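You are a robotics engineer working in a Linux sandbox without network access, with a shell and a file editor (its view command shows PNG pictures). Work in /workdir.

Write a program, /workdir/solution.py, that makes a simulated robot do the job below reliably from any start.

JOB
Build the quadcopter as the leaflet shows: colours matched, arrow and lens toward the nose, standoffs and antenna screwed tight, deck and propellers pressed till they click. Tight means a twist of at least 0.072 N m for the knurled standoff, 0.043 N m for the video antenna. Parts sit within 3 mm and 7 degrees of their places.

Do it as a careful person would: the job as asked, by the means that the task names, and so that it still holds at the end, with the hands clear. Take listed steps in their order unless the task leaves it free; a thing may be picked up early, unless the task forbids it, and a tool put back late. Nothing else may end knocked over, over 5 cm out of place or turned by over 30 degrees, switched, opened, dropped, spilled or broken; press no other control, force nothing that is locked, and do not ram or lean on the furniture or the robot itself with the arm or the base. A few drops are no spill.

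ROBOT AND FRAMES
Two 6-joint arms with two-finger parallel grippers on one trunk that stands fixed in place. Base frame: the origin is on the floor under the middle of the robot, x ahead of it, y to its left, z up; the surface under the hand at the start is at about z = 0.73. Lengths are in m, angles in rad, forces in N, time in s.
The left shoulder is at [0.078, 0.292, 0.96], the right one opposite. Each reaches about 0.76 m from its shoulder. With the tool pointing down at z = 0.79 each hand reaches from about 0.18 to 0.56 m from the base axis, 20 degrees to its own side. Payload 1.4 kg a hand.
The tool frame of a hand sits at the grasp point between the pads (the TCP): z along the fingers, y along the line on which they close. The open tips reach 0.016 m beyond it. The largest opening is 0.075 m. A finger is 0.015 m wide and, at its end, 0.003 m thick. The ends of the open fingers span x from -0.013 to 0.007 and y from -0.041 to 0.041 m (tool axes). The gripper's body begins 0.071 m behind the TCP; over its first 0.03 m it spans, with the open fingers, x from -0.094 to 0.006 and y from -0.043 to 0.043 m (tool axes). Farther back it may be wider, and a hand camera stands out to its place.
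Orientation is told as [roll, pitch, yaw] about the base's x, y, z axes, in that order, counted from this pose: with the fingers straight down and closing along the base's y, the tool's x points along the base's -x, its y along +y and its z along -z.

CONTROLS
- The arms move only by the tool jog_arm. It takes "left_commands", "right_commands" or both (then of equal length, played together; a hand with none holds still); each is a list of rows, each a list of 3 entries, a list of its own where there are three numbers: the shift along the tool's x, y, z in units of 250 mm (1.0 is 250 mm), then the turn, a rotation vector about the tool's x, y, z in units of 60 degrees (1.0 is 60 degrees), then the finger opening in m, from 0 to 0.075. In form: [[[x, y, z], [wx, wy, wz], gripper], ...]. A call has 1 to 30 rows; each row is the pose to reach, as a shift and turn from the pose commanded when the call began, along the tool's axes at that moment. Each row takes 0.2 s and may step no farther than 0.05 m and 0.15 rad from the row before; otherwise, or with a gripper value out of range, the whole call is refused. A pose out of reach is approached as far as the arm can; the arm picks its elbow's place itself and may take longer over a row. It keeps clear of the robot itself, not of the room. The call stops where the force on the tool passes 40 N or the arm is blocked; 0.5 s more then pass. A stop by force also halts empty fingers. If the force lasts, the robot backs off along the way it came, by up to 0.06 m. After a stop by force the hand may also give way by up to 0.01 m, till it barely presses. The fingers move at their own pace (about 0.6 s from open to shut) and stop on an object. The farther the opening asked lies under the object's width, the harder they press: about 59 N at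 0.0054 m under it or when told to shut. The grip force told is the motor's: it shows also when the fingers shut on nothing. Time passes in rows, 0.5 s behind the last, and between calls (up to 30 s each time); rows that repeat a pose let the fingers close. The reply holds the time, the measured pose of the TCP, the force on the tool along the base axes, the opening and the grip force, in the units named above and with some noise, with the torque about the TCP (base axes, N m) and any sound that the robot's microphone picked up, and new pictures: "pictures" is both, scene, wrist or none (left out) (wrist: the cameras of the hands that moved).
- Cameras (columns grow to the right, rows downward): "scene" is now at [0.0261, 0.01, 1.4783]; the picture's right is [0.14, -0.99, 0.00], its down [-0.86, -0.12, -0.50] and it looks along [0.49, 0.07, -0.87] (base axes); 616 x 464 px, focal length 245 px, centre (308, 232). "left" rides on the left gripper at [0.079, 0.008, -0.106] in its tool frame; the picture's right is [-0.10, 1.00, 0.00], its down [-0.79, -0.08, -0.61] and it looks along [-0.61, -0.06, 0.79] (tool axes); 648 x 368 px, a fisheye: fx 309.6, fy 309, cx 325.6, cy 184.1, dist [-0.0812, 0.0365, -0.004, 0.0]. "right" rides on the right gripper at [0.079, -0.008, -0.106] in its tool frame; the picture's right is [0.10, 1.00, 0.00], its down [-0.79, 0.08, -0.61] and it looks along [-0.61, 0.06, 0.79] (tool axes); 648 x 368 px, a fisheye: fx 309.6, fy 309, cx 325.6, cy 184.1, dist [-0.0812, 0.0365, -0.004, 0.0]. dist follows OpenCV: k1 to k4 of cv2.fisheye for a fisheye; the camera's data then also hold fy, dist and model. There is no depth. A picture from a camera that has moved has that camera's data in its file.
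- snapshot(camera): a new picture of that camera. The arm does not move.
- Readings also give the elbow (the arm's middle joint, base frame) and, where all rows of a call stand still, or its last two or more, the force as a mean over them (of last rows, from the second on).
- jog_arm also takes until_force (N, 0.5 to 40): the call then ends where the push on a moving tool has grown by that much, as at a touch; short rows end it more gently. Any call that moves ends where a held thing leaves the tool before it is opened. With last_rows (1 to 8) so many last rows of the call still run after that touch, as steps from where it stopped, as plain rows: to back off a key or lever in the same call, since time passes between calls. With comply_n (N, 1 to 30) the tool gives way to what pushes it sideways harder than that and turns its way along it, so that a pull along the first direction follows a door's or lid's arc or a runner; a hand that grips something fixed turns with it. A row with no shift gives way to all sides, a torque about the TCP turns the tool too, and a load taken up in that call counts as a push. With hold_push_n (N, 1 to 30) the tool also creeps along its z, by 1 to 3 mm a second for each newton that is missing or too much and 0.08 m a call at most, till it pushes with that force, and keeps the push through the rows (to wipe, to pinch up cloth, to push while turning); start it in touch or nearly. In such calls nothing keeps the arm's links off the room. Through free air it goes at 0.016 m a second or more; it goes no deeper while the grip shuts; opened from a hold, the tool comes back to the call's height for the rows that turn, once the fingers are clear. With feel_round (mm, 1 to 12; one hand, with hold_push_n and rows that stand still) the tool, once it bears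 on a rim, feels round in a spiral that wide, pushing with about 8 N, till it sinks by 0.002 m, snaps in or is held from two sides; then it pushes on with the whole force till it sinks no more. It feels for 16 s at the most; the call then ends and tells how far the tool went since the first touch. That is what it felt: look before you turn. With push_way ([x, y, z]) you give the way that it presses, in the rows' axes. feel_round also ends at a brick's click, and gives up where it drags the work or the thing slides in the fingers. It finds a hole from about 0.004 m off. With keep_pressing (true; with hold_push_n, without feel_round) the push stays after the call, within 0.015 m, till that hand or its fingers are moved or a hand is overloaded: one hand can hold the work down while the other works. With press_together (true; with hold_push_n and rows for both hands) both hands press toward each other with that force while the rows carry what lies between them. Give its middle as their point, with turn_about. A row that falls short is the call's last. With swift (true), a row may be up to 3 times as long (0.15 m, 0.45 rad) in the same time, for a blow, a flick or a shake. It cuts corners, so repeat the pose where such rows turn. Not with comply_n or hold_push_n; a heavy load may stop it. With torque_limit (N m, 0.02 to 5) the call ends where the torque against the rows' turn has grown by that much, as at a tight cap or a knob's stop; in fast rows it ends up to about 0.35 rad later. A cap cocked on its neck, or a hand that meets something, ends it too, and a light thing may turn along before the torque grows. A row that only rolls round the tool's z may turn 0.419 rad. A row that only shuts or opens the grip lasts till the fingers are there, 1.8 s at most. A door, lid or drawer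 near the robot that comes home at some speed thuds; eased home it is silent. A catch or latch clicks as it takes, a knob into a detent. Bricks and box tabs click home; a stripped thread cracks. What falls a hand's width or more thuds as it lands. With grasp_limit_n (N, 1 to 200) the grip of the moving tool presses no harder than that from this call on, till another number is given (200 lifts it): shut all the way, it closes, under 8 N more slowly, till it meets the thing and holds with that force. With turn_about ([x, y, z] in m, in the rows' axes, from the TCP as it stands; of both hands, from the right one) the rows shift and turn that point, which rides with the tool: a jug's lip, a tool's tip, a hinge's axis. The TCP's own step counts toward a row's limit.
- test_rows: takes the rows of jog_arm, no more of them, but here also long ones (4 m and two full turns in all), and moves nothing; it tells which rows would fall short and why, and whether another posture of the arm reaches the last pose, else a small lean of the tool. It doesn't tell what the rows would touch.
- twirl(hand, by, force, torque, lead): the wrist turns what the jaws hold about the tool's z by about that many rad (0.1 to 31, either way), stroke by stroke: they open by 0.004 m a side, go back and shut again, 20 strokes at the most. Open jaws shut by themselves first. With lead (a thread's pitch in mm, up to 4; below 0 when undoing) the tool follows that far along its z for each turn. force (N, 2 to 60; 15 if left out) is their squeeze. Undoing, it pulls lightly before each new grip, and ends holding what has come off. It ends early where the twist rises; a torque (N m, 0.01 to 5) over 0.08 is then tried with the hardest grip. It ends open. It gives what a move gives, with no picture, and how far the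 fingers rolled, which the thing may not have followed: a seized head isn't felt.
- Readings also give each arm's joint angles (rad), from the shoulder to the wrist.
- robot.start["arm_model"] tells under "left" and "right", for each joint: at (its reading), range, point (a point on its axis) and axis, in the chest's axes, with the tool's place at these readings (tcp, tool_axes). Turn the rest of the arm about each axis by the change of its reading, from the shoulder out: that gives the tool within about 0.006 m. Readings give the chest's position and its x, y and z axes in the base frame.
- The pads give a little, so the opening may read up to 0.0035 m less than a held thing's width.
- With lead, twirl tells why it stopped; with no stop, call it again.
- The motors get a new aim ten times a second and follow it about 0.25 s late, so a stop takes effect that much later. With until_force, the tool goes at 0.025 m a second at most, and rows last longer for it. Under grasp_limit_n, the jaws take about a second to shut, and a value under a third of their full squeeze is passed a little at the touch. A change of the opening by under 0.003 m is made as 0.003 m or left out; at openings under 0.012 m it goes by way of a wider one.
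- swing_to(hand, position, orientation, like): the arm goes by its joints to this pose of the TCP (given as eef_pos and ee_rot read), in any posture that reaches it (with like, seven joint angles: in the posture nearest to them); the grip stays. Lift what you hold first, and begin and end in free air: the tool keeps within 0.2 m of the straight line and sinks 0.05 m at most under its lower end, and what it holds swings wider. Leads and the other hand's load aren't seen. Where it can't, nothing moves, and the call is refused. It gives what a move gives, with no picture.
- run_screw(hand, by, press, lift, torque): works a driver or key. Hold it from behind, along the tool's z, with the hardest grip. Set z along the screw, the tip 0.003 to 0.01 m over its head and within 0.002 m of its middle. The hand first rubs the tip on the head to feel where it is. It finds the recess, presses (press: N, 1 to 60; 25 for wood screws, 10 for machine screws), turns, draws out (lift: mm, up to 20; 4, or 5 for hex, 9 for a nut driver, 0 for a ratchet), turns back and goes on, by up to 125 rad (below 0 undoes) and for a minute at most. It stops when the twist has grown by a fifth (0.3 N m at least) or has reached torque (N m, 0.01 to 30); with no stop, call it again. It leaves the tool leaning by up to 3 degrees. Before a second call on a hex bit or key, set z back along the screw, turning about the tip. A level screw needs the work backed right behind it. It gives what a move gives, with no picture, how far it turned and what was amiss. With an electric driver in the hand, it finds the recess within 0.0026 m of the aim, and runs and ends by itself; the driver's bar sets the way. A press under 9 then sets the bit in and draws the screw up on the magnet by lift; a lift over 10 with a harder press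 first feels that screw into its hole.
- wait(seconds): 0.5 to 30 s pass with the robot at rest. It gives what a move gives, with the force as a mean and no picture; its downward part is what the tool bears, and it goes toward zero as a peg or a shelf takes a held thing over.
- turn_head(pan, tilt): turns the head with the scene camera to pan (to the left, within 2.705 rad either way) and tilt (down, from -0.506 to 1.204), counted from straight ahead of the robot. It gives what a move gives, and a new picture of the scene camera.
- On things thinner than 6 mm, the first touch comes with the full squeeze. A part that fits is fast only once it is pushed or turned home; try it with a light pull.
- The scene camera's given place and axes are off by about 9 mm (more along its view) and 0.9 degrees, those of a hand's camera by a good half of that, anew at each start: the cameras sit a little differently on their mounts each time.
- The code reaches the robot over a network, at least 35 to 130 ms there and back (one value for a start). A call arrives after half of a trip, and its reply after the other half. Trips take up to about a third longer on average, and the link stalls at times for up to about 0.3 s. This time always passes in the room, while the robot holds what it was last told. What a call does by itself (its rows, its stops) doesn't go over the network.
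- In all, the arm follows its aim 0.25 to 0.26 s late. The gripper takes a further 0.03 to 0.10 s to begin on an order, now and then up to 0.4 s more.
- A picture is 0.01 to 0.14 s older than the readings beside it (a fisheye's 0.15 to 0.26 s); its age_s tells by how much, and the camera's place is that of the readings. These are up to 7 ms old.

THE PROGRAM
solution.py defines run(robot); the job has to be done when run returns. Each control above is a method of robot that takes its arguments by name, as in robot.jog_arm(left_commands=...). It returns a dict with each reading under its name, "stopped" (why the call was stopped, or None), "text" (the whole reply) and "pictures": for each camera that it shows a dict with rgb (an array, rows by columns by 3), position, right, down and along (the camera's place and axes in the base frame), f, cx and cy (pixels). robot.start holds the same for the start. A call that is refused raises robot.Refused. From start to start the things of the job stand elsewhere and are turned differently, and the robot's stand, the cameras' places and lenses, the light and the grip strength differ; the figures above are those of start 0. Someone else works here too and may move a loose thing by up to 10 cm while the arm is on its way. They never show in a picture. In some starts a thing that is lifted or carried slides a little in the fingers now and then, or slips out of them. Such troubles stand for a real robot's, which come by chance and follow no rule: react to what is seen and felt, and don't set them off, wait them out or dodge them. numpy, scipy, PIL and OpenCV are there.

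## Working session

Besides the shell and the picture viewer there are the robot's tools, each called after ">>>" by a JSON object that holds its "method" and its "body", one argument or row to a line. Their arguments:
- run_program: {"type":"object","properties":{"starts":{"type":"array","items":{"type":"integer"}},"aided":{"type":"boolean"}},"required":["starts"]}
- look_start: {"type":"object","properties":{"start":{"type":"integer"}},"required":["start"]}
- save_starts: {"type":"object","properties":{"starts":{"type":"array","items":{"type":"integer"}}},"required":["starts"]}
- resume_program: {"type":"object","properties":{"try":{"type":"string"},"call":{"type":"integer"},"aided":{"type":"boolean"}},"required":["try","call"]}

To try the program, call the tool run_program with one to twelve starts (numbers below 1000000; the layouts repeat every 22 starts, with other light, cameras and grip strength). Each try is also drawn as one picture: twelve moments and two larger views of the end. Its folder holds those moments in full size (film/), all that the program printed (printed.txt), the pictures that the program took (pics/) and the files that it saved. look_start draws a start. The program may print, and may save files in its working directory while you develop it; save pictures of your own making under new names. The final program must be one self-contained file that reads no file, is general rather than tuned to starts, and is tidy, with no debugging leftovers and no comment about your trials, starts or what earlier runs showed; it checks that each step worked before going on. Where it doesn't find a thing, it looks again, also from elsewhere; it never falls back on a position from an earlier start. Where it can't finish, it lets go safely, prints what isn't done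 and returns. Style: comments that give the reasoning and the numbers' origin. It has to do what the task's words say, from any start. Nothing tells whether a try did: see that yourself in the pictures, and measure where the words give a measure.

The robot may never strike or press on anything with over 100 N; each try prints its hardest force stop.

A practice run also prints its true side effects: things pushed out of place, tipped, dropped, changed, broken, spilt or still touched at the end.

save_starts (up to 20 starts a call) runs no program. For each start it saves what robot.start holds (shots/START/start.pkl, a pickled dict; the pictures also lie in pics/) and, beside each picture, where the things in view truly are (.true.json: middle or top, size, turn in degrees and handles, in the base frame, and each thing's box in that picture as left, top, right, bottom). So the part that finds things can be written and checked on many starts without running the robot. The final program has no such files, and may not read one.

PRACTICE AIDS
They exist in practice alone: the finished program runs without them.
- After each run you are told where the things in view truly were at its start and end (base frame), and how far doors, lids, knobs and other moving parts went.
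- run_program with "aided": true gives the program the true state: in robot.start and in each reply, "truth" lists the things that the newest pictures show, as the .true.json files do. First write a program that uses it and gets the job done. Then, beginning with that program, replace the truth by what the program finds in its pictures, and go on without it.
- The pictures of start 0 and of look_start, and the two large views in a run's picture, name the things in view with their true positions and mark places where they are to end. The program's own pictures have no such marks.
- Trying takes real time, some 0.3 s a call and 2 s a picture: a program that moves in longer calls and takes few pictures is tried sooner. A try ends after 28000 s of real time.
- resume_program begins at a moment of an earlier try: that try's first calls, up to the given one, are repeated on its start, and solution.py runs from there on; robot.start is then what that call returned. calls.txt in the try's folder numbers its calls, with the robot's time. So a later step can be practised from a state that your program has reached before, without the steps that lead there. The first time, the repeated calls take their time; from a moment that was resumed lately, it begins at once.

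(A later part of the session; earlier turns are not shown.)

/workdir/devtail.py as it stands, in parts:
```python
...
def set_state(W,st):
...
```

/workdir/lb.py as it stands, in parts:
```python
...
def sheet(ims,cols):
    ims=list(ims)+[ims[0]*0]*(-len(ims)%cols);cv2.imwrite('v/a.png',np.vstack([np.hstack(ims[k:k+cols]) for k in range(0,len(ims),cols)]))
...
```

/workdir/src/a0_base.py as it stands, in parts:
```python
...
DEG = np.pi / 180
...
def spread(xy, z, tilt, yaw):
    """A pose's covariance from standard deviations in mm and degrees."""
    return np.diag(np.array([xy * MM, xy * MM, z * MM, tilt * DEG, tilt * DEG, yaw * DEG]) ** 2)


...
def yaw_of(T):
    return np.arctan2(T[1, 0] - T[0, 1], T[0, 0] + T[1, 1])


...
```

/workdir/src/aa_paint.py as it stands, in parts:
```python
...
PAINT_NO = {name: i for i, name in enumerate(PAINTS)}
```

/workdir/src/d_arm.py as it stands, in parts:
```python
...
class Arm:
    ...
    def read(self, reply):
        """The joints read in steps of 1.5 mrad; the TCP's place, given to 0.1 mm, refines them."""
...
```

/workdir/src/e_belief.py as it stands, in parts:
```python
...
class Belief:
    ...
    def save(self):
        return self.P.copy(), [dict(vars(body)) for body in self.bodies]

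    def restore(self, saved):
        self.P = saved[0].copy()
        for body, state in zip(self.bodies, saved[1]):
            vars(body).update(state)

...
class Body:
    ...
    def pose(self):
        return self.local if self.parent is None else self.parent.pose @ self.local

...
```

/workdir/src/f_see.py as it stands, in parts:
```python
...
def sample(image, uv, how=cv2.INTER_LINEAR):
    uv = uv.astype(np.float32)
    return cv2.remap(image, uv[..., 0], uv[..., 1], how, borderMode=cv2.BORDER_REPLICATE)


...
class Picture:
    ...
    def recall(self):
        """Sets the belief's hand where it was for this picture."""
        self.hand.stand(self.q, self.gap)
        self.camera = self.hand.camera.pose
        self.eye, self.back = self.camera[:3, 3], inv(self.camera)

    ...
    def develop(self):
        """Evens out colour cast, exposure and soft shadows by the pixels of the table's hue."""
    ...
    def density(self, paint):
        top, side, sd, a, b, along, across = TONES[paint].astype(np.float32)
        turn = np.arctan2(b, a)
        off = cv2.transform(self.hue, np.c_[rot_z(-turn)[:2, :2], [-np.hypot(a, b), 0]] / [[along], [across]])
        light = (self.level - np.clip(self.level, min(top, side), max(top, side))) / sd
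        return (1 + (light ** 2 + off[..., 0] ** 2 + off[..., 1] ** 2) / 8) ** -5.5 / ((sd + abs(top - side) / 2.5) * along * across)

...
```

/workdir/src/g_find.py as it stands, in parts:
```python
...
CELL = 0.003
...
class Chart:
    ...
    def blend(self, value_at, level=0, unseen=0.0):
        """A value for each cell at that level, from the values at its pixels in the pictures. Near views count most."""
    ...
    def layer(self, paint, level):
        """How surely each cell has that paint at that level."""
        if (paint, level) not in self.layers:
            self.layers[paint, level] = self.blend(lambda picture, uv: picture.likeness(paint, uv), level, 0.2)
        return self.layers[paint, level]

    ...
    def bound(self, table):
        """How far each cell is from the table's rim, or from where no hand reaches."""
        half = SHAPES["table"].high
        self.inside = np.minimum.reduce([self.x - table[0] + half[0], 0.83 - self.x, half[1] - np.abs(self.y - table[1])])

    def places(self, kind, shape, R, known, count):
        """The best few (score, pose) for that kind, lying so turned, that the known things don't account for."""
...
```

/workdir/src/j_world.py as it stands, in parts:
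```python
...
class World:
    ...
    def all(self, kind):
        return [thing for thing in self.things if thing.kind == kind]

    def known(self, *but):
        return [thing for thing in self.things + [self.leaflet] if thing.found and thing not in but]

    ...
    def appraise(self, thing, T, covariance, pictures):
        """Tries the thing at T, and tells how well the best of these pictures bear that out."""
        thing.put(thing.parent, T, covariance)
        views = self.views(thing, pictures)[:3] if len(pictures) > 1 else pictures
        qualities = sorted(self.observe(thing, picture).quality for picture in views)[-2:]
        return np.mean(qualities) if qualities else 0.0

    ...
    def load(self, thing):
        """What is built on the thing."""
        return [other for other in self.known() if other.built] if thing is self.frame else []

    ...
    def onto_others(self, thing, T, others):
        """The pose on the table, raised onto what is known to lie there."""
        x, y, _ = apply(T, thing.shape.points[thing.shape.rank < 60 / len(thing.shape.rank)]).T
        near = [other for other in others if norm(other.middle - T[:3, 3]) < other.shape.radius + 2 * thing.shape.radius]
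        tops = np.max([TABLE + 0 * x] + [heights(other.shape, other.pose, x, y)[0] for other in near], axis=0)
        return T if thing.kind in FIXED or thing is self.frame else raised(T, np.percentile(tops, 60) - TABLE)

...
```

```bash
cd /workdir; cat src/c_parts.py; cat lb.py; cat boot.py; cat t2.py
```

```text
# ---------------------------------------------------------------------------
# The things of the job, measured in close pictures (mm). Each has z up as it
# is built in; the frame's nose, the arrow and the lens point along y.
# ---------------------------------------------------------------------------

DIAGONALS = [np.pi / 4 + k * np.pi / 2 for k in range(4)]
PATCHES = ["red", "blue", "red", "blue"]
STUD, PEG, PIN, MOTOR = 33.94, 16.97, 18.38, 127.3  # from the frame's middle, along a diagonal
BED = 14.3  # the frame's upper face
# The leaflet is an A3 sheet; the middles of its figures and of its blank spots, leftward and upward.
LEAFLET_LEAN = rot_y(30 * DEG)
FIGURES = [(164, 219), (-159, 222), (164, 120), (83, 132), (4, 132), (-78, 125), (-159, 130), (165, 36), (42, 50), (-119, 46)]
BLANKS = [(102, 78), (-18, 78), (102, 18), (-18, 18), (-60, 46), (-180, 46), (192, 18), (138, 18), (110, 156), (32, 156),
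          (-24, 156), (108, 106), (56, 106), (-22, 106), (-130, 282), (-180, 282), (-60, 20), (-180, 76)]


def fourfold(*solids):
    return [turned(solid, rot_z(a)) for a in DIAGONALS for solid in solids]


def post(x, r, z0, z1, paint="steel"):
    return lathe(x, 0, [(r, z0), (r, z1 - 1), (r - 1, z1)], paint, 12)


def hole(x, r, z):
    return rod(x, 0, r, z, z + 0.05, "hole", 12)


def frame_solids():
    body = [(s * x, t * y) for s in (1, -1) for t in (1, -1) for x, y in ((32, 34), (18, 42.5))]
    solids = [prism(body, BED - 3, BED, "black"), box(-18, 18, -88, 78, BED - 3, BED, "black")]
    solids += [turned(box(10, 38.2, -6.15, 6.15, BED, BED + 0.1, paint), rot_z(a))
               for a, paint in zip(DIAGONALS, PATCHES)]
    solids += fourfold(post(STUD, 2, BED, BED + 16.5), post(PEG, 1.6, BED, BED + 6.3),
                       rod(34.5, 0, 5.7, 0, BED - 3, "hole"))
    solids += [box(-11.6, 11.6, y - 4.7, y + 4.7, 0, BED - 3, "hole") for y in (64, -72)]
    solids += fence(12, 49, 73, 2.5, BED, BED + 9, "orange")[:3] + [box(-12, 12, 73, 75.5, BED, BED + 4.3, "orange")]
    solids += fence(14, -63, -45, 2.5, BED, BED + 8, "orange")
    return solids + [rod(0, -79, 6, BED, BED + 4, "brass"), rod(0, -79, 2.7, BED + 4, BED + 10, "brass", 12)]


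def motor_arm_solids(paint):
    """Along x, with the origin where the frame's middle will be."""
    top = BED + 5.2
    return [box(11, MOTOR, -7.95, 7.95, BED, top, "black"), rod(MOTOR, 0, 14.9, BED - 0.3, top - 0.3, "black", 24),
            rod(MOTOR, 0, 13.4, top - 0.3, 24, "hole", 24),
            lathe(MOTOR, 0, [(13.7, 24), (13.7, 37), (11.5, 39.1)], paint, 24), post(MOTOR, 2, 39.1, 47.5),
            box(71.9, 84.2, -8.4, 8.4, BED - 0.45, top + 0.45, paint), hole(PEG, 2.2, top), hole(STUD, 2.2, top),
            lathe(MOTOR, 0, [(8.5, -0.3), (11.1, BED - 0.3)], "hole")]


def propeller_solids(paint, twist):
    blade = np.array([(x, s * w, 3.44 + s * w * twist + d) for x, w in ((5.6, 4.1), (27.7, 8), (50, 5.9), (62, 1.95))
                      for s in (1, -1) for d in (-0.6, 0.6)]), paint
    return [lathe(0, 0, [(6.55, 0), (6.55, 12), (5.6, 15.2), (3.1, 17.3)], paint), blade, turned(blade, rot_z(np.pi))]


def bevelled(x, y, height, e, paint):
    return np.array([(s * (x - a), t * (y - b), z) for s in (1, -1) for t in (1, -1)
                     for a, b, d in ((0, e, e), (e, 0, e), (e, e, 0)) for z in (d, height - d)]), paint


def power_board_solids():
    chips = [box(x - 2.4, x + 2.4, y - 2, y + 2, 8.8, 8.9, "chip") for x in (-7, 0, 7) for y in (-13, -5, 5, 13)]
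    pads = [box(x - 2.1, x + 2.1, -9.5, 9.5, 8.8, 8.9, "pad") for x in (-15.6, 15.6)]
    return [box(-18, 18, -18, 18, 0, 7.4, "slate"), box(-18, 18, -18, 18, 7.4, 8.8, "green")] + chips + pads + fourfold(hole(PIN, 1.75, 8.8))


def finger_solids(side):
    """One finger in the tool's axes, with its pad at y = 0."""
    kink = [(-25.8, 0.6, -9), (-25.8, 3.6, -9), (6, 0.5, -9), (6, 6.5, -9)]
    tip = [(x, y, z) for x, z in ((-7.4, 16), (4.5, 16), (6, 14)) for y in (0.4, 2.7)]
    back = [(-48, 0.9, -39.2), (-48, 11, -39.2), (-48, 2.4, -60), (-48, 22, -60)]
    root = [(5.7, 0.7, -60), (6.8, 22.9, -51), (6, 25.8, -60)]
    slide = [(x, y, z) for x, z in ((-62, -47), (-95, -54), (-95, -66), (-48, -66)) for y in (0, 20)]
    return [turned((np.array(points, float) * [1, side, 1], "finger"), rot_y(0.5 * DEG), (0.3, 0, 0))
            for points in (tip + kink, kink + back + root, back + slide)]


SHAPES = {
    "frame": Shape(frame_solids()),
    "red arm": Shape(motor_arm_solids("red")),
    "blue arm": Shape(motor_arm_solids("blue")),
    "clamp plate": Shape([box(-29, 29, -29, 29, 0, 3, "grey")] + fourfold(hole(STUD, 2.2, 3), rod(PIN, 0, 1.3, 3, 25.5, "steel", 12))),
    "standoff": Shape([lathe(0, 0, [(5.2, 0), (6, 8), (6, 22), (5.2, 30)], "brass"), post(0, 2, 30, 36), hole(0, 2.2, -0.05)]),
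    "power board": Shape(power_board_solids()),
    "flight controller": Shape([box(-18, 18, -18, 18, 0, 11.5, "purple"), box(-3.5, 3.5, -15, 1, 11.5, 11.6, "label"),
                                prism([(-9.8, 1), (9.8, 1), (0, 15.4)], 11.5, 11.6, "label")] + fourfold(hole(PIN, 1.8, 11.5))),
    "receiver": Shape([bevelled(13, 8, 19, 0.8, "yellow")]),
    "nose camera": Shape([box(-11, 11, -11, 11, 0, 22.4, "white"), turned(rod(0, 0, 6.4, 11, 22.3, "hole"), rot_x(-np.pi / 2), (0, 0, 12.5))]),
    "antenna": Shape([lathe(0, 0, [(6, 0), (6, 8), (3.3, 10.7)], "brass"), rod(0, 0, 2.25, 10.7, 54.3, "black", 12),
                      lathe(0, 0, [(6, 54.3), (7.5, 55.8), (7.5, 70.8), (6, 72.3)], "teal")]),
    "deck": Shape([box(-29, 29, -35, 35, 0, 3, "black")] + fence(15.8, -31, 31, 3, 3, 12.6, "orange") + fourfold(hole(STUD, 2.75, 3))),
    "battery": Shape([bevelled(15, 30, 27.3, 1.6, "pack"), box(-11.2, 11.2, -23.4, 23.4, 27.3, 27.4, "print")]),
    "red propeller": Shape(propeller_solids("red", 0.32)),
    "blue propeller": Shape(propeller_solids("blue", -0.32)),
    "bar": Shape([box(-111.5, 111.5, -12.5, 12.5, 0, 11.5, "white")], 2.5),
    "stand": Shape([box(-102.5, 102.5, -35, 35, 0, 2, "white")] + [box(x - 20.5, x + 20.5, -20.5, 20.5, 2, 11, "white") for x in (-57, 57)], 2.5),
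    "rack": Shape([box(-113, 113, -20, 20, 0, 2, "white")] + [rod(46 * k, 0, 1.5, 2, 8, "white", 6) for k in range(-2, 3)], 2.5),
    "leaflet": Shape([turned(box(0, 1, -210, 210, 0, 297, "white"), LEAFLET_LEAN)], 8),
    "table": Shape([box(-352, 352, -510, 510, -25, 0, "table")], 8),
}
# The things and their numbers, those that are easiest to tell first.
KINDS = {"frame": 1, "red arm": 2, "blue arm": 2, "red propeller": 2, "blue propeller": 2, "deck": 1,
         "flight controller": 1, "power board": 1, "receiver": 1, "battery": 1, "antenna": 1, "standoff": 4,
         "stand": 1, "bar": 1, "rack": 1, "clamp plate": 1, "nose camera": 1}
FLAT = ("stand", "bar", "rack")  # things may lie on these
FIXED = FLAT + ("leaflet",)
LANDMARKS = ("frame", "red propeller", "blue propeller", "power board", "receiver", "battery")
SYMMETRY = {"clamp plate": 4, "power board": 2, "receiver": 2, "battery": 2, "deck": 2, "red propeller": 2,
            "blue propeller": 2, "standoff": 16, "antenna": 16, "stand": 2, "bar": 2, "rack": 2}
# In how many turns each is tried once it is found, as its outline from above hardly tells them apart.
TURNS = {"frame": 2, "flight controller": 4, "power board": 2, "receiver": 6, "nose camera": 12, "battery": 4}
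# Where things go: what bears them, their places on it (mm), and from how far above these they are guided.
CORNERS = [(STUD * np.cos(a), STUD * np.sin(a)) for a in DIAGONALS]
SEATS = {
    "red arm": ("frame", [pose(rot_z(a)) for a in DIAGONALS[::2]], 16.5),
    "blue arm": ("frame", [pose(rot_z(a)) for a in DIAGONALS[1::2]], 16.5),
    "clamp plate": ("frame", [pose(None, (0, 0, 20.7 * MM))], 10.1),
    "standoff": ("frame", [pose(None, np.array([x, y, 23.7]) * MM) for x, y in CORNERS], 7.1),
    "power board": ("clamp plate", [pose(None, (0, 0, 3 * MM))], 22.5),
    "flight controller": ("clamp plate", [pose(None, (0, 0, 11.8 * MM))], 13.7),
    "receiver": ("frame", [pose(None, np.array([0, -54, BED]) * MM)], 8),
    "nose camera": ("frame", [pose(None, np.array([0, 61, BED]) * MM)], 9),
    "antenna": ("frame", [pose(None, np.array([0, -79, 18.8]) * MM)], 6.8),
    "deck": ("frame", [pose(None, (0, 0, 53.7 * MM))], 6),
    "battery": ("deck", [pose(None, (0, 0, 3 * MM))], 9.6),
    "red propeller": ("red arm", [pose(None, np.array([MOTOR, 0, 39.1]) * MM)], 8.4),
    "blue propeller": ("blue arm", [pose(None, np.array([MOTOR, 0, 39.1]) * MM)], 8.4),
}
FINGERS = [Shape(finger_solids(side), 1.5) for side in (1, -1)]
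PALM = Shape([box(-94, 7, -44, 44, -84, -61, "finger"), rod(-44, 0, 30, -198, -84, "finger")], 8)
for _finger in FINGERS:  # only the free ends are true enough to be fitted
    _finger.rank[(_finger.points[:, 2] < -0.05) | (_finger.points[:, 0] < -0.04)] = np.inf
# helpers for looking at logged runs
exec(open('boot.py').read())
exec(open('devtail.py').read().split('class Recorder')[0])
class Log:
    def __init__(s,run):
        s.run=run=glob.glob('runs/%s*'%run.replace('_','_start'))[0][5:];s.C={(c[5] if len(c)>5 else i):c for i,c in enumerate(calls(run,False))};s.S=[]
        f=open(f'runs/{run}/states.pkl','rb')
        while True:
            try: s.S.append(pickle.load(f))
            except (EOFError,pickle.UnpicklingError): break
        s.W=World([Arm(n,s.C[min(s.C)][2]) for n in('left','right')])
    def at(s,n):
        c=[x for x in s.S if x[0]<=n][-1];set_state(s.W,c[2]);return s.W
    def look(s,n,fingers=True):
        "state at look n and its picture"
        c=[x for x in s.S if x[0]<=n and x[1].startswith('look')][-1];W=s.W;set_state(W,c[2]);h=W.hands[c[1]=='look right']
        k=min(i for i in s.C if i>c[0] and s.C[i][0]=='snapshot')
        for i in range(c[0]+1,k):
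            for x in W.hands: x.arm.read(s.C[i][2]);x.stand(x.arm.q,x.arm.gap)
        d=dict(s.C[k][2]['pictures'][h.name]);d['rgb']=cv2.imdecode(d['rgb'],1);p=Picture(h,d);p.beside=W.other(h).pieces();p.develop()
        if fingers: W.observe_fingers(p)
        return W,h,p
    def looks(s): return [x[0] for x in s.S if x[1].startswith('look')]
def full(p,W=None,things=(),sc=2,text=''):
    im=cv2.resize((255*(p.rgb[:,:,::-1]/255.)**.7).astype(np.uint8),None,fx=sc,fy=sc,interpolation=cv2.INTER_CUBIC)
    for t in things:
        e=Outline(p,t.pieces(),p.hand.pieces()+[x for o in W.known(t) for x in o.pieces()])
        for q in (e.uv+.5)*sc-.5: cv2.circle(im,(int(round(q[0]*16)),int(round(q[1]*16))),14,(0,255,0),-1,cv2.LINE_AA,4)
    im=np.ascontiguousarray(im[::-1,::-1]);cv2.putText(im,text,(3,14),0,.5,(0,255,255),1);return im
def ortho(p,T,half,z=0,size=400,grid=5,axes=(0,1),centre=(0,0)):
    u,v=np.meshgrid(np.linspace(-half,half,size)+centre[0],np.linspace(half,-half,size)+centre[1]);P=np.full((size,size,3),z,float);P[...,axes[0]]=u;P[...,axes[1]]=v
    im=sample(p.rgb,p.project(apply(T,P*MM)),cv2.INTER_CUBIC)[...,::-1];im=(255*(im/max(1.,np.percentile(im,99))).clip(0,1)**.8).astype(np.uint8)
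    for a in np.arange(-200,200,grid):
        for b in np.arange(-200,200,grid):
            x,y=(a-centre[0]+half)/(2*half)*(size-1),(half-b+centre[1])/(2*half)*(size-1)
            if 0<=x<size and 0<=y<size: cv2.circle(im,(int(round(x)),int(round(y))),1 if a or b else 3,(0,0,255) if a%10==0 and b%10==0 else (255,255,0),-1)
    return im
def fmt(v,k=1,d=1): return '['+' '.join('%.*f'%(d,x) for x in np.ravel(v)/k)+']'
def fstep(d): return fmt(d[:3],MM)+fmt(d[3:],DEG)
def crop(p,at,size=300,half=75,text='',W=None,things=()):
    im=full(p,W,things,2);uv=p.project(np.array([at]))[0]*2;H,Wd=im.shape[:2];c=np.array([Wd-uv[0],H-uv[1]])
    M=np.array([[1,0,2*half-c[0]],[0,1,2*half-c[1]]])*size/(4*half);im=cv2.warpAffine(im,M,(size,size),flags=cv2.INTER_CUBIC);cv2.putText(im,text,(3,14),0,.5,(0,255,255),1);return im
def sheet(ims,cols):
    ims=list(ims)+[ims[0]*0]*(-len(ims)%cols);cv2.imwrite('v/a.png',np.vstack([np.hstack(ims[k:k+cols]) for k in range(0,len(ims),cols)]))
def nearest(W,kind,at): return min(W.all(kind),key=lambda t:norm(t.middle-at))
exec(open('dev.py').read())
S9=[44,45,46,47,48,49,57,58,59,60,61,62]
SA=S9+[50,51,52,53,54,55,78,63]
def load(s,run=None,n=16):
    run=run or ('009' if s in S9 else '015')
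    C=calls(f'{run}_start{s}');W=World([Arm(n,C[0][2]) for n in('left','right')]);pics=[]
    for name,kw,r,*_ in C[1:]:
        if name=='snapshot':
            h=W.hands[kw['camera']=='right'];p=Picture(h,r['pictures'][h.name]);p.beside=W.hands[kw['camera']!='right'].pieces();pics.append(p)
            if len(pics)==n: break
        else:
            for h in W.hands: h.arm.read(r);h.stand(h.arm.q,h.arm.gap)
    return W,pics
KEEP=('stud','local','errors','found','quality','built','white','q','gap')
def state(W):
    B=W.belief.bodies
    return W.belief.P.copy(),[{**{k:v for k,v in vars(b).items() if k in KEEP},'_p':B.index(b.parent) if getattr(b,'parent',None) is not None else None} for b in B],W.table,W.site
def set_state(W,st):
    B=W.belief.bodies;W.belief.P=st[0].astype(float);W.table,W.site=st[2:4]
    for b,v in zip(B,st[1]):
        v=dict(v);p=v.pop('_p');vars(b).update(v)
        if hasattr(b,'parent'): b.parent=None if p is None else B[p]
    for h in W.hands: h.correct(0)
def reload(s,pics=True):
    if pics: W,pics=load(s)
    else:
        r=pickle.load(open('shots/0/start.pkl','rb'));W=World([Arm(n,r) for n in('left','right')]);pics=[]
    set_state(W,pickle.load(open(f'v/w{s}.pkl','rb')))
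    for p in pics: p.recall();p.develop()
    return W,pics
def rays_at(lens,uv):
    flat=(uv-lens.centre)/lens.f;a=np.linspace(0,1.5,200);off=np.interp(np.linalg.norm(flat,axis=-1),lens.bent(a),a)[...,None]
    return np.concatenate([unit(flat)*np.sin(off),np.cos(off)],axis=-1)
def pixels(p,pieces,others):
    m=p.covered(pieces);v,u=np.nonzero(cv2.dilate(m,np.ones((5,5),np.uint8)));r=rays_at(p.lens,np.c_[u,v].astype(float))@p.camera[:3,:3].T
    d,pa,n=cast(pieces,p.eye,r);d2=cast(others,p.eye,r)[0];pa=np.where(d<d2,pa,0)
    lab=np.zeros(m.shape,np.uint8);lab[v,u]=pa;k=np.ones((3,3),np.uint8)
    ok=(cv2.erode(lab,k)==cv2.dilate(lab,k))[v,u]&(pa>0)&p.lens.shows(np.c_[u,v])
    return np.c_[pa,n[:,2],p.level[v,u],p.hue[v,u]][ok]
def compare(W,s,least=.66):
    T=truth(s);out=[]
    for t in W.things:
        c=[x for x in T if x[0]==t.kind]
        if not t.found: out.append(t.kind+' MISSING');continue
        txt='%s %.2f'%(t.kind[:3]+t.kind.split()[-1][:1],t.quality)
        if c:
            x=min(c,key=lambda x:norm(apply(x[1],t.shape.middle)-t.middle));d=norm(apply(x[1],t.shape.middle)-t.middle)/MM;n=SYMMETRY.get(t.kind,1)
            a=wrap((yaw_of(t.pose)-yaw_of(x[1]))*n)/n/DEG
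            if d>18 or abs(a)>6: txt+=' OFF %.0f/%.0f'%(d,a)
        if t.quality<least or 'OFF' in txt: out.append(txt)
    return ', '.join(out)
def show(W,t,p,size=220,**kw):
    p.recall();e=Outline(p,t.pieces(),p.hand.pieces()+[x for o in W.known(t) for x in o.pieces()]);return overlay(p,e.uv if len(e) else p.project(t.middle[None]),size=size,**kw)
def topview(W,text='',sc=.62):
    im=np.full((720,1240,3),200,np.uint8);P=lambda p:np.rint(np.stack([(.62-p[...,1])*1000,(.82-p[...,0])*1000],-1)).astype(np.int32)
    h=SHAPES['table'].high;cv2.rectangle(im,tuple(P(W.table+h)),tuple(P(W.table-h)),(255,255,255),-1)
    for a in W.hands: cv2.circle(im,tuple(P(a.arm.base)),470,(170,170,170),1);cv2.circle(im,tuple(P(a.arm.base)),600,(170,170,170),1)
    if W.site is not None:
        for q in P(apply(W.site,FOOTPRINT)): cv2.circle(im,tuple(q),2,(255,0,255),-1)
    for t in sorted(W.known(),key=lambda t:t.middle[2]-(t.kind in FIXED)):
        for hull,pa in zip(t.shape.hulls,t.shape.paint):
            top,_,_,a,b=TONES[pa][:5];l=np.exp(top)*150;c=np.clip([l-l*(a+2*b)/3,l+l*(b-a)/3,l+l*(2*a+b)/3],0,255)
            cv2.fillConvexPoly(im,cv2.convexHull(P(apply(t.pose,hull))),c.tolist())
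        if not t.built and t.kind.split()[-1] not in('arm','propeller')+FIXED: cv2.putText(im,t.kind.split()[-1][:4]+' %.0f'%(W.bottom(t)*1000-730),tuple(P(t.middle)+(12,-12)),0,.6,(0,0,255),1,cv2.LINE_AA)
    cv2.putText(im,text,(10,30),0,1,(0,0,0),2);return cv2.resize(im,None,fx=sc,fy=sc,interpolation=cv2.INTER_AREA)
exec(open('boot.py').read())
for s in map(int,sys.argv[1:]):
    W,pics=load(s);t=time.time();W.take_stock(pics);print(s,round(time.time()-t),"near %.3f y %.3f leaf %.3f|"%(W.table[0]-.352,W.table[1],W.leaflet.pose[0,3]),compare(W,s),flush=True)
    pickle.dump(state(W),open(f'v/w{s}.pkl','wb'))
```

```bash
cd /workdir; cat src/f_see.py; cat devtail.py; cat mk; cat ex.py
```

```text
# ---------------------------------------------------------------------------
# Pictures, and fitting a shape's edges to them.
# ---------------------------------------------------------------------------

TONES = np.array(list(PAINTS.values()))
ALIKE = (distances(TONES[:, 3:5], TONES[:, 3:5]) < 0.25) & (distances(TONES[:, :1], TONES[:, :1]) < 0.6)
# A fit's quality. True fits come to 0.6 to 0.9, false ones mostly stay under 0.4, those on a look-alike under 0.65.
SURE, GOOD, FAIR = 0.68, 0.5, 0.42
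SHARPEN_HUE = np.array([1, 2, 2], np.float32)  # hue tells things apart better than brightness: shadows lack it


class Lens:
    """A fisheye after OpenCV's model."""

    def __init__(self, data):
        self.f, self.centre, self.k = np.array([data["f"], data["fy"]]), np.array([data["cx"], data["cy"]]), data["dist"]
        self.rows, self.columns = data["rgb"].shape[:2]
        self.grid = np.stack(np.meshgrid(np.arange(2, self.columns, 4), np.arange(2, self.rows, 4)), axis=-1) - 0.5
        flat = (self.grid - self.centre) / self.f
        angles = np.linspace(0, 1.5, 200)
        off = np.interp(np.linalg.norm(flat, axis=2), self.bent(angles), angles)[..., None]
        self.rays = np.concatenate([unit(flat) * np.sin(off), np.cos(off)], axis=2)

    def bent(self, t):
        return t * (1 + t * t * (self.k[0] + t * t * (self.k[1] + t * t * self.k[2])))

    def project(self, P):
        r = np.hypot(P[..., 0], P[..., 1]) + 1e-12
        scale = self.bent(np.minimum(np.arctan2(r, P[..., 2]), 1.5)) / r
        return np.stack([P[..., k] * scale * float(self.f[k]) + float(self.centre[k]) for k in (0, 1)], axis=-1)

    def shows(self, uv):
        """Some lenses draw a dark circle just beyond 305 px."""
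        u, v = uv[..., 0] - float(self.centre[0]), uv[..., 1] - float(self.centre[1])
        return (np.abs(uv[..., 1] - self.rows / 2) < self.rows / 2 - 3) & (u * u + v * v < 305 ** 2)


def sample(image, uv, how=cv2.INTER_LINEAR):
    uv = uv.astype(np.float32)
    return cv2.remap(image, uv[..., 0], uv[..., 1], how, borderMode=cv2.BORDER_REPLICATE)


def opponent(rgb):
    return cv2.transform(rgb, np.array([[1 / 3, 1 / 3, 1 / 3], [1, -1, 0], [0, 1, -1]], np.float32))


class Picture:
    """A hand camera's picture, with its colours relative to the table's around each pixel."""

    def __init__(self, hand, data):
        self.hand, self.q, self.gap = hand, hand.q, hand.gap
        self.rgb, self.lens = data["rgb"], Lens(data)
        self.small = cv2.resize(self.rgb.astype(np.float32), self.lens.grid.shape[1::-1], interpolation=cv2.INTER_AREA) + 1
        self.masks, self.beside = {}, []
        self.recall()

    def recall(self):
        """Sets the belief's hand where it was for this picture."""
        self.hand.stand(self.q, self.gap)
        self.camera = self.hand.camera.pose
        self.eye, self.back = self.camera[:3, 3], inv(self.camera)

    def project(self, points):
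        return self.lens.project(apply(self.back, points))

    def covered(self, pieces):
        """Where these pieces are in the picture."""
        mask = np.zeros(self.rgb.shape[:2], np.uint8)
        for shape, T in pieces:
            for hull in shape.hulls:
                P = apply(self.back @ T, hull)
                P = P[P[:, 2] > 0.3 * np.linalg.norm(P, axis=1)]
                if len(P) > 2:
                    cv2.fillConvexPoly(mask, cv2.convexHull(np.rint(self.lens.project(P)).astype(np.int32)), 1)
        return mask

    def free(self):
        """Where the hands hide nothing."""
        if "free" not in self.masks:
            self.masks["free"] = 1 - cv2.dilate(self.covered(self.hand.pieces() + self.beside), np.ones((7, 7), np.uint8))
        return self.masks["free"]

    def bare(self, near, far, wide):
        """Which cells of the small picture look past the hand at that part of the table."""
        rays = self.lens.rays @ self.camera[:3, :3].T
        at = self.eye + rays * ((self.eye[2] - TABLE) / np.maximum(-rays[..., 2:], 1e-3))
        hand = cv2.dilate(self.covered(self.hand.pieces())[2::4, 2::4], np.ones((3, 3), np.uint8))
        return (hand == 0) & self.lens.shows(self.lens.grid) & (at[..., 0] > near) & (at[..., 0] < far) & (np.abs(at[..., 1]) < wide)

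    def develop(self):
        """Evens out colour cast, exposure and soft shadows by the pixels of the table's hue."""
        self.recall()
        small = opponent(self.small / self.hand.white)
        level = np.log(small[..., 0])
        weight = self.bare(0.15, 0.95, 0.6) * np.exp(-(np.hypot(small[..., 1], small[..., 2]) / small[..., 0] / 0.045) ** 2) + 1e-6
        order = np.argsort(level, axis=None)
        field = level.flat[order[np.searchsorted(np.cumsum(weight.flat[order]), weight.sum() / 2)]]
        for reach, tolerance in ((14, 0.45), (5, 0.25)):
            w = weight * np.exp(-((level - field) / tolerance) ** 2 / 2)
            field = field + cv2.GaussianBlur(w * (level - field), (0, 0), reach) / (cv2.GaussianBlur(w, (0, 0), reach) + 0.02)
        field = cv2.resize(np.exp(field).astype(np.float32), self.rgb.shape[1::-1])
        colour = opponent(self.rgb / self.hand.white / field[..., None])
        self.colour = np.dstack([cv2.GaussianBlur(colour[..., 0], (0, 0), 0.6), cv2.GaussianBlur(colour[..., 1:], (0, 0), 0.9)])
        self.level = np.log(self.colour[..., 0] + 0.05)
        self.hue = self.colour[..., 1:] / (self.colour[..., :1] + 0.25)
        self.bare_odds = self.density(0)
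        return self

    def density(self, paint):
        top, side, sd, a, b, along, across = TONES[paint].astype(np.float32)
        turn = np.arctan2(b, a)
        off = cv2.transform(self.hue, np.c_[rot_z(-turn)[:2, :2], [-np.hypot(a, b), 0]] / [[along], [across]])
        light = (self.level - np.clip(self.level, min(top, side), max(top, side))) / sd
        return (1 + (light ** 2 + off[..., 0] ** 2 + off[..., 1] ** 2) / 8) ** -5.5 / ((sd + abs(top - side) / 2.5) * along * across)

    def likeness(self, paint, uv):
        """How surely these pixels have that paint rather than the table's or some other, from 0 to 1."""
        if paint not in self.masks:
            odds = self.density(paint)
            self.masks[paint] = np.rint(255 * odds / (odds + (2 * self.bare_odds if paint else 0) + 6)).astype(np.uint8)
        return sample(self.masks[paint], uv) * np.float32(1 / 255)


def tone(paint, normal):
    """The colour expected of a face at an edge, and its spread. Things shade the table beside them, and the hand shades them."""
    top, side, sd, a, b, along, across = TONES[paint].T
    level = np.exp(np.where(paint == 0, -0.15, side + (top - side) * np.clip(normal[:, 2], 0, 1)))
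    sd = np.where(paint == 0, 0.3, np.hypot(sd, 0.2))
    return np.c_[level - 0.05, a * (level + 0.2), b * (level + 0.2)], np.c_[sd * level, along * (level + 0.2), along * (level + 0.2)]


def clearness(step):
    """How well a step in colour of that size stands out from the grain."""
    return step ** 2 / (step ** 2 + 0.09 ** 2)


class Outline:
    """The edges of some pieces that a picture should show, as points about 3 px apart."""

    def __init__(self, picture, pieces, others, apart=3.0):
        f = picture.lens.f[0]
        points, normals = [], []
        for shape, T in pieces:
            P = apply(T, shape.points)
            distance = np.linalg.norm(P - picture.eye, axis=1)
            ray = (P - picture.eye) / distance[:, None]
            facing = np.einsum("nkj,nj->nk", shape.sides, ray @ T[:3, :3]) < 0
            across = np.cross(ray, shape.tangents @ T[:3, :3].T)
            length = np.linalg.norm(across, axis=1)
            keep = ((facing[:, 0] != facing[:, 1]) | (shape.sharp & facing[:, 0])) & (length > 0.25)
            keep &= shape.rank < shape.spacing * length * f / distance / apart
            points.append(P[keep])
            normals.append(across[keep] / length[keep, None])
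        P, across = np.vstack(points), np.vstack(normals)
        keep = picture.lens.shows(picture.project(P))
        P, across = P[keep], across[keep]
        distance = np.linalg.norm(P - picture.eye, axis=1)
        ray = (P - picture.eye) / distance[:, None]
        # Rays to either side tell which paints meet at each point, and whether it is hidden.
        self.steps = np.array([0, -0.9, 0.9, -2.5, 2.5])
        rays = unit(ray + across * self.steps[:, None, None] / f).reshape(-1, 3)
        own = cast(pieces, picture.eye, rays)
        rest = cast(others, picture.eye, rays)
        mine = own[0] < rest[0]
        depth, paint = (np.where(mine, a, b).reshape(5, -1) for a, b in zip(own[:2], rest[:2]))
        normal = np.where(mine[:, None], own[2], rest[2]).reshape(5, -1, 3)
        differ = (paint[1] != paint[2]) | (((normal[1] * normal[2]).sum(axis=1) < 0.7) & (paint[1] != PAINT_NO["finger"]))
        keep = (depth[0] > distance - 0.0004) & differ & mine.reshape(5, -1)[1:3].any(axis=0)
        self.points, self.paint, self.mine = P[keep], paint[:, keep], mine.reshape(5, -1)[:, keep]
        self.gain = across[keep] * f / distance[keep, None]
        self.uv = picture.project(self.points)
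        self.way = picture.project(self.points + across[keep] * distance[keep, None] / f) - self.uv
        (a, da), (b, db) = tone(paint[1, keep], normal[1, keep]), tone(paint[2, keep], normal[2, keep])
        self.contrast, self.doubt = b - a, np.hypot(da, db) + 0.02

    def __len__(self):
        return len(self.points)

    def slopes(self, centre):
        """Pixels across each edge for a small motion told at centre."""
        return np.c_[self.gain, np.cross(self.points - centre, self.gain)]

    def scan(self, picture, reach):
        """Looks along each point's normal for steps in colour of the kind expected there."""
        offsets = np.arange(-reach - 1, reach + 1.01, 0.5)
        colour = sample(picture.colour, self.uv[:, None] + self.way[:, None] * offsets[:, None], cv2.INTER_CUBIC)
        step = colour[:, 4:] - colour[:, :-4]
        size = np.linalg.norm(step * SHARPEN_HUE, axis=2)
        seen, due = step / self.doubt[:, None], (self.contrast / self.doubt)[:, None]
        share = np.clip((seen * due).sum(axis=2) / ((due * due).sum(axis=2) + 1e-6), 0.3, 1.1)
        odd = ((seen - share[..., None] * due) ** 2).sum(axis=2) / share ** 2
        low, mid, high = size[:, :-2], size[:, 1:-1], size[:, 2:]
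        self.offsets = offsets[3:-3] + np.clip(0.25 * (low - high) / np.minimum(low - 2 * mid + high, -1e-6), -0.25, 0.25)
        self.worth = ((mid >= low) & (mid > high)) * clearness(mid) * (0.05 + 0.95 / (1 + (odd[:, 1:-1] / 6) ** 2))
        self.brighter = np.sign(step[:, 1:-1, 0])

    def nearest(self, expected, sigma):
        """The best step near the expected offsets: where it is, its weight, and on which side it is brighter."""
        worth = self.worth * np.exp(-0.5 * ((self.offsets - expected[:, None]) / sigma) ** 2)
        best = np.arange(len(self)), worth.argmax(axis=1)
        return self.offsets[best], worth[best], self.brighter[best]

    def agreement(self, picture, shifts):
        """How well the paints beside the edges agree with the picture, for each shift in pixels."""
        score, total = np.zeros(len(shifts)), 1e-9
        for own in (True, False):
            for paint in np.unique(self.paint[3:][self.mine[3:] == own]):
                k, i = np.nonzero((self.paint[3:] == paint) & (self.mine[3:] == own))
                uv = (self.uv[i] + self.way[i] * self.steps[3 + k, None])[::len(i) // 80 + 1]
                weight = np.sqrt(len(i)) * (1 if own else 0.6)
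                score += weight * picture.likeness(paint, uv + shifts[:, None]).mean(axis=1)
                total += weight
        return score / total


class Fit:
    """The pose of a rigid set of pieces in one picture, sought from T within the covariance S."""

    def __init__(self, picture, pieces, others, T, S):
        self.quality = self.support = self.paints = 0.0
        self.count, self.pose, self.shifted = 0, T, False
        local = [(shape, inv(T) @ where) for shape, where in pieces]

        def outline(apart=3.0):
            return Outline(picture, [(shape, self.pose @ where) for shape, where in local], others, apart)

        edges = outline()
        if len(edges) < 10:
            return
        J = edges.slopes(T[:3, 3])
        doubt = np.sqrt(np.percentile(((J @ S) * J).sum(axis=1), 80))
        if doubt > 1.5:
            self.pose = self.slid(picture, edges, S)
        prior = np.linalg.inv(S + spread(0.2, 0.2, 0.2, 0.2))
        rounds = [(4, 3, 2.2), (2.2, 1.6, 1.2)] if doubt > 1.5 else [(2.2, 1.6, 1.2)]
        for sigmas in rounds + [(1.2, 0.9, 0.8, 0.8)]:
            edges = outline()
            if len(edges) < 10:
                return
            edges.scan(picture, int(2 * sigmas[0] + 2))
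            J, before, x = edges.slopes(self.pose[:3, 3]), step_between(T, self.pose), np.zeros(6)
            for sigma in sigmas:
                offset, weight, brighter = edges.nearest(J @ x, sigma)
                # Blur in a picture with gamma moves all edges a little toward their dark or bright side.
                K = np.c_[J, brighter]
                A, b = (K.T * weight) @ K / (0.7 * sigma) ** 2, (K.T * weight) @ offset / (0.7 * sigma) ** 2
                A[6, 6] += 1 / 0.2 ** 2
                self.bias = b[6] / A[6, 6]
                A, b = A[:6, :6] - np.outer(A[:6, 6], A[:6, 6]) / A[6, 6], b[:6] - A[:6, 6] * b[6] / A[6, 6]
                x = np.linalg.solve(A + prior, b - prior @ before)
            self.pose = moved(self.pose, x)
        self.information, self.pull = A, b + A @ before
        self.count, self.edges = len(edges), edges
        due = clearness(0.7 * np.linalg.norm(edges.contrast * SHARPEN_HUE, axis=1))
        self.support = float(np.minimum(edges.nearest(J @ x, 1.0)[1], due) @ due / (due @ due))
        self.paints = float(edges.agreement(picture, np.zeros((1, 2)))[0])
        self.quality = np.sqrt(self.support * self.paints)

    def slid(self, picture, edges, S):
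        """The pose after the likeliest shift across the line of sight."""
        middle = edges.points.mean(axis=0)
        flow = (picture.project(middle + np.eye(3) * 1e-4) - picture.project(middle)).T @ lever(middle - self.pose[:3, 3])[:3] / 1e-4
        C = flow @ S @ flow.T
        reach = min(3 * np.sqrt(C.diagonal().max()), 60)
        shifts = np.stack(np.meshgrid(*[np.linspace(-reach, reach, 2 * int(reach / 2.5) + 3)] * 2), axis=-1).reshape(-1, 2)
        cost = ((shifts @ np.linalg.inv(C)) * shifts).sum(axis=1)
        shifts, cost = shifts[cost < 11], cost[cost < 11]
        best = shifts[np.argmax(edges.agreement(picture, shifts) - 0.006 * cost)]
        return moved(self.pose, S @ flow.T @ np.linalg.solve(C, best))


import pickle, time, traceback
KEEP=('fast','turned','hints','stud','local','errors','found','quality','built','white','q','gap','width')
def state(W):
    B=W.belief.bodies;ix=lambda b:None if b is None else B.index(b)
    return (W.belief.P.astype(np.float32),[{**{k:v for k,v in vars(b).items() if k in KEEP},'_p':ix(getattr(b,'parent',None)),'_h':ix(getattr(b,'held',None)),'_pl':(ix(b.place[0]),b.place[1]) if getattr(b,'place',None) else None} for b in B],W.table,W.site,
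            [{k:v for k,v in vars(h.arm).items()} for h in W.hands])
def set_state(W,st):
    B=W.belief.bodies;W.belief.P=st[0].astype(float);W.table,W.site=st[2:4]
    for b,v in zip(B,st[1]):
        v=dict(v);p=v.pop('_p');h=v.pop('_h',None);pl=v.pop('_pl',None);vars(b).update(v)
        if pl: b.place=(B[pl[0]],pl[1])
        if hasattr(b,'parent'): b.parent=None if p is None else B[p]
        if hasattr(b,'held'): b.held=None if h is None else B[h]
    for h,a in zip(W.hands,st[4] if len(st)>4 else []): vars(h.arm).update(a)
    for h in W.hands: h.correct(0)
class Recorder:
    def __init__(s, robot, n=0):
        s.robot=robot; s.start=robot.start; s.Refused=robot.Refused; s.n=n; s.clock=0
        s.f=open('calls.pkl','wb'); s.put('start',{},robot.start)
    def put(s,name,kw,r):
        if isinstance(r,dict):
            s.clock=r.get('clock',s.clock)
            r=dict(r); r['pictures']={c:{**p,'rgb':cv2.imencode('.png',p['rgb'])[1]} for c,p in r.get('pictures',{}).items()}
        pickle.dump((name,kw,r,time.time(),time.process_time(),s.n),s.f); s.f.flush()
    def __getattr__(s,name):
        def call(**kw):
            s.n+=1
            try: r=getattr(s.robot,name)(**kw)
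            except s.Refused as e: s.put(name,kw,str(e)); raise
            s.put(name,kw,r); return r
        return call
def fmt(v,k=1,d=1): return '['+' '.join('%.*f'%(d,x) for x in np.ravel(v)/k)+']'
def fstep(d): return fmt(d[:3],MM)+fmt(d[3:],DEG)
class Dev(Builder):
    def __init__(s,robot,resume=None):
        s.lf=open('log.txt','w');s.sf=open('states.pkl','wb')
        super().__init__(Recorder(robot,resume[0] if resume else 0))
        if resume: set_state(s.world,resume[2]);s.note(robot.start)
        fit=s.world.fit
        def logged(body,picture,*a):
            T=inv(picture.hand.pose)@body.pose;f=fit(body,picture,*a);picture.recall()
            if s.loud: s.say('    fit',getattr(body,'kind','fingers'),'q%.2f n%d'%(f.quality,f.count),'SHIFT'*bool(f.shifted),fstep(step_between(T,inv(picture.hand.pose)@body.pose)))
            return f
        s.world.fit=logged;s.loud=bool(resume)
    def say(s,*a): print(s.robot.n,'%.0f'%s.robot.clock,*a,file=s.lf,flush=True)
    def keep(s,label): pickle.dump((s.robot.n,label,state(s.world)),s.sf);s.sf.flush()
    def note(s,reply):
        if reply.get('stopped'): s.say('  STOP',reply['stopped'][:130])
        if reply.get('heard'): s.say('  SOUND',reply['heard'])
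        if 'out of reach' in reply.get('text',''): s.say('  OUT OF REACH')
        return super().note(reply)
    def look(s,hand):
        s.present();s.keep('look '+hand.name);s.say('  look',hand.name,'gap %.1f'%(hand.gap/MM),'F',fmt(hand.arm.force));return super().look(hand)
    def set_up(s):
        super().set_up();s.loud=True;s.say('found',', '.join('%s %.2f'%(t.kind,t.quality) for t in s.world.things if t.quality<.62))
    def grasp(s,thing,weigh):
        s.keep('pick '+thing.kind)
        def w(p):
            plan=weigh(p)
            if plan.hand: s.say(' plan',thing.kind,fmt(thing.middle,MM,0),plan.hand.name,'lean %.0f cost %.1f'%(np.degrees(np.arccos(-(thing.pose@plan.grip)[2,2])),plan.cost),'to',plan.number,fmt(plan.goal[:3,3],MM,0),'pad',fmt(apply(plan.grip,PAD_MIDDLE),MM),'w %.0f'%(plan.width/MM))
            return plan
        plan=super().grasp(thing,w);s.say(' gripped, gap %.1f of %.1f'%(plan.hand.gap/MM,plan.width/MM));s.keep('picked '+thing.kind);return plan
    def rake(s,hand,thing,grip,by):
        p=thing.middle;T=thing.pose@grip;s.say(' SLIDE',thing.kind,fmt(p,MM,0),'by',fmt(by,MM,0),hand.name,'lean %.0f roll %.0f'%(np.degrees(np.arccos(-T[2,2])),np.degrees(np.arcsin(T[2,1]))))
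        super().rake(hand,thing,grip,by);s.say(' slid',fmt(thing.middle-p,MM,0))
    def push_along(s,hand,poses,force,**o):
        r=super().push_along(hand,poses,force,**o);s.say('   pushed',force,'F',fmt(hand.arm.force),'M',fmt(hand.arm.torque,1,2),'miss',fstep(step_between(poses[-1],hand.pose)),'gap %.1f'%(hand.gap/MM),'turned %.1f'%s.task.turned if s.task else '');return r
    def lean_on(s,hand,force,q=None):
        p=hand.pose[:3,3];r=super().lean_on(hand,force,q);s.say('   leant',force,'F',fmt(hand.arm.force),'moved',fmt(hand.pose[:3,3]-p,MM));return r
    def inspect(s,hand,bearer):
        p=super().inspect(hand,bearer)
        if hand.held and hand.held.place: b,pl=hand.held.place;s.say('   off seat',fstep(step_between(b.pose@pl,hand.held.pose)))
        else: s.say('   frame at',fmt(s.world.frame.pose[:3,3],MM),'%.1f'%(yaw_of(s.world.frame.pose)/DEG))
        return p
    def offset(s,thing,bearer,place):
        d=super().offset(thing,bearer,place)
        if s.robot.n!=getattr(s,'_n',0): s._n=s.robot.n;s.say('   at',fmt(d,MM),'lead %.1f'%SEATS[thing.kind][2],'F',fmt(thing.parent.arm.force))
        return d
    def lower(s,hand,bearer,place):
        ok=super().lower(hand,bearer,place);s.say('   lowered',ok);return ok
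    def descend(s,hand,T,*a):
        n=s.robot.n;z=super().descend(hand,T,*a);s.say('   descended',s.robot.n-n,fmt(hand.pose[:3,3]-T[:3,3],MM),'F',fmt(hand.arm.force));return z
    def sits(s,t,bearer,place):
        m=pose(None,t.shape.middle);ok=super().sits(t,bearer,place);s.say('   sits',ok,fstep(step_between(bearer.pose@place@m,t.pose@m)));return ok
    def look_at(s,at): s.say(' look_at',fmt(at,MM,0));s.loud=False;super().look_at(at);s.loud=True;s.missing()
    def look_everywhere(s,*a): s.say(' look_everywhere');s.keep('everywhere');s.loud=False;super().look_everywhere(*a);s.loud=True;s.missing()
    def missing(s): s.say(' missing',[t.kind for t in s.world.things if not t.found]);s.keep('reviewed')
    def attempt(s,step,*a):
        label=a[0] if a else step.__name__
        s.keep('step '+label);s.say('STEP',label,'cpu %.0f'%time.process_time())
        try: s.recover();step(*a)
        except Exception as e:
            s.troubled=True;s.fails=getattr(s,'fails',0)+1
            if isinstance(e,Trouble): s.say('TROUBLE',e);print(s.robot.n,str(e)[:50],end=' | ')
            else: s.say('CRASH',traceback.format_exc());print(s.robot.n,'CRASH',repr(e)[:60],end=' | ')
            return False
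        for h in s.hands: h.arm.wary=0.0
        return True
    def build(s):
        undone=[]
        for kind in STEPS:
            left=lambda:not all(t.fast for t in s.world.all(kind));n=getattr(s,'fails',0)
            while left() and getattr(s,'fails',0)<min(n+3+KINDS[kind],14): s.attempt(s.advance,kind)
            if left(): undone.append(kind);s.task=None
        return undone
def resume_state(run,n):
    f=open('/workdir/runs/%s/states.pkl'%run,'rb');out=None
    while True:
        try: c=pickle.load(f)
        except EOFError: return out
        if c[0]==n: out=c
#!/bin/bash
cd /workdir; cat src/*.py devtail.py ${1:-ex.py} > solution.py; python3 -m py_compile solution.py
Builder=Dev
```

```bash
cd /workdir; cp -r src src_bak8; cat > e2.py <<'EOF'
exec(open('lb.py').read())
ims=[]
for s,run in ((41,'018'),(63,'015')):
    W,pics=load(s,run);set_state(W,pickle.load(open(f'v/w{s}.pkl','rb')))
    for p in pics: p.recall();p.develop()
    t=W.all('clamp plate')[0]
    for rival in (0,1):
        for p in pics:
            odds=p.density(PAINT_NO['grey']);p.masks[PAINT_NO['grey']]=np.rint(255*odds/(odds+2*p.bare_odds+rival*2*p.density(PAINT_NO['white'])+6)).astype(np.uint8)
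        chart=Chart(pics);chart.bound(W.table);known=W.known(t)
        L=chart.layer(PAINT_NO['grey'],1);i=int((.396-.08)/CELL);j=int((-.186+.72)/CELL)
        ims.append(cv2.resize((255*L[i-45:i+45,j-45:j+45]).astype(np.uint8)[::-1,::-1],(360,360),interpolation=cv2.INTER_NEAREST)[...,None].repeat(3,2))
        print(s,rival)
        for sc,T in chart.places(t.kind,t.shape,np.eye(3),known,4):
            b=W.belief.save();q=W.appraise(t,W.onto_others(t,T,known),spread(3,3,3,5),pics);print('  %.2f'%sc,T[:2,3],round(yaw_of(T)/DEG),'q %.2f'%q,t.middle,'tilt %.0f'%np.degrees(np.arccos(t.pose[2,2])));W.belief.restore(b)
    c=chart.blend(lambda p,uv:sample(p.level,uv),1);h=chart.blend(lambda p,uv:sample(p.hue[...,1],uv),1)
    for L in ((c+.5),(h+.2)*5): ims.append(cv2.resize((255*L.clip(0,1)[i-45:i+45,j-45:j+45]).astype(np.uint8)[::-1,::-1],(360,360),interpolation=cv2.INTER_NEAREST)[...,None].repeat(3,2))
sheet(ims,4)
EOF
time ./py e2.py
```

```text
41 0
  0.76 [ 0.49 -0.19] 87 q 0.52 [ 0.49 -0.19  0.75] tilt 2
  0.69 [ 0.49 -0.21] 67 q 0.41 [ 0.49 -0.21  0.75] tilt 0
  0.68 [ 0.39 -0.2 ] 7 q 0.38 [ 0.39 -0.2   0.75] tilt 0
  0.67 [ 0.47 -0.31] 73 q 0.33 [ 0.47 -0.31  0.75] tilt 0
41 1
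  0.66 [ 0.39 -0.19] 40 q 0.66 [ 0.39 -0.19  0.75] tilt 6
  0.58 [ 0.39 -0.2 ] 0 q 0.38 [ 0.39 -0.2   0.75] tilt 0
  0.50 [ 0.41 -0.2 ] 47 q 0.37 [ 0.41 -0.2   0.75] tilt 0
  0.44 [ 0.39 -0.17] 80 q 0.40 [ 0.39 -0.17  0.75] tilt 0
63 0
  0.74 [ 0.49 -0.19] 87 q 0.46 [ 0.49 -0.19  0.75] tilt 0
  0.69 [ 0.49 -0.21] 67 q 0.42 [ 0.49 -0.21  0.75] tilt 0
  0.68 [ 0.39 -0.2 ] 7 q 0.45 [ 0.39 -0.2   0.74] tilt 0
  0.65 [0.5  0.25] 40 q 0.23 [0.5  0.25 0.75] tilt 0
63 1
  0.64 [ 0.4  -0.19] 40 q 0.67 [ 0.4  -0.19  0.75] tilt 3
  0.57 [ 0.39 -0.2 ] 0 q 0.46 [ 0.39 -0.2   0.74] tilt 0
  0.48 [ 0.41 -0.2 ] 40 q 0.39 [ 0.41 -0.2   0.74] tilt 0
  0.44 [ 0.39 -0.17] 80 q 0.40 [ 0.39 -0.17  0.74] tilt 0
real	0m10.563s
user	0m8.714s
sys	0m1.356s
```

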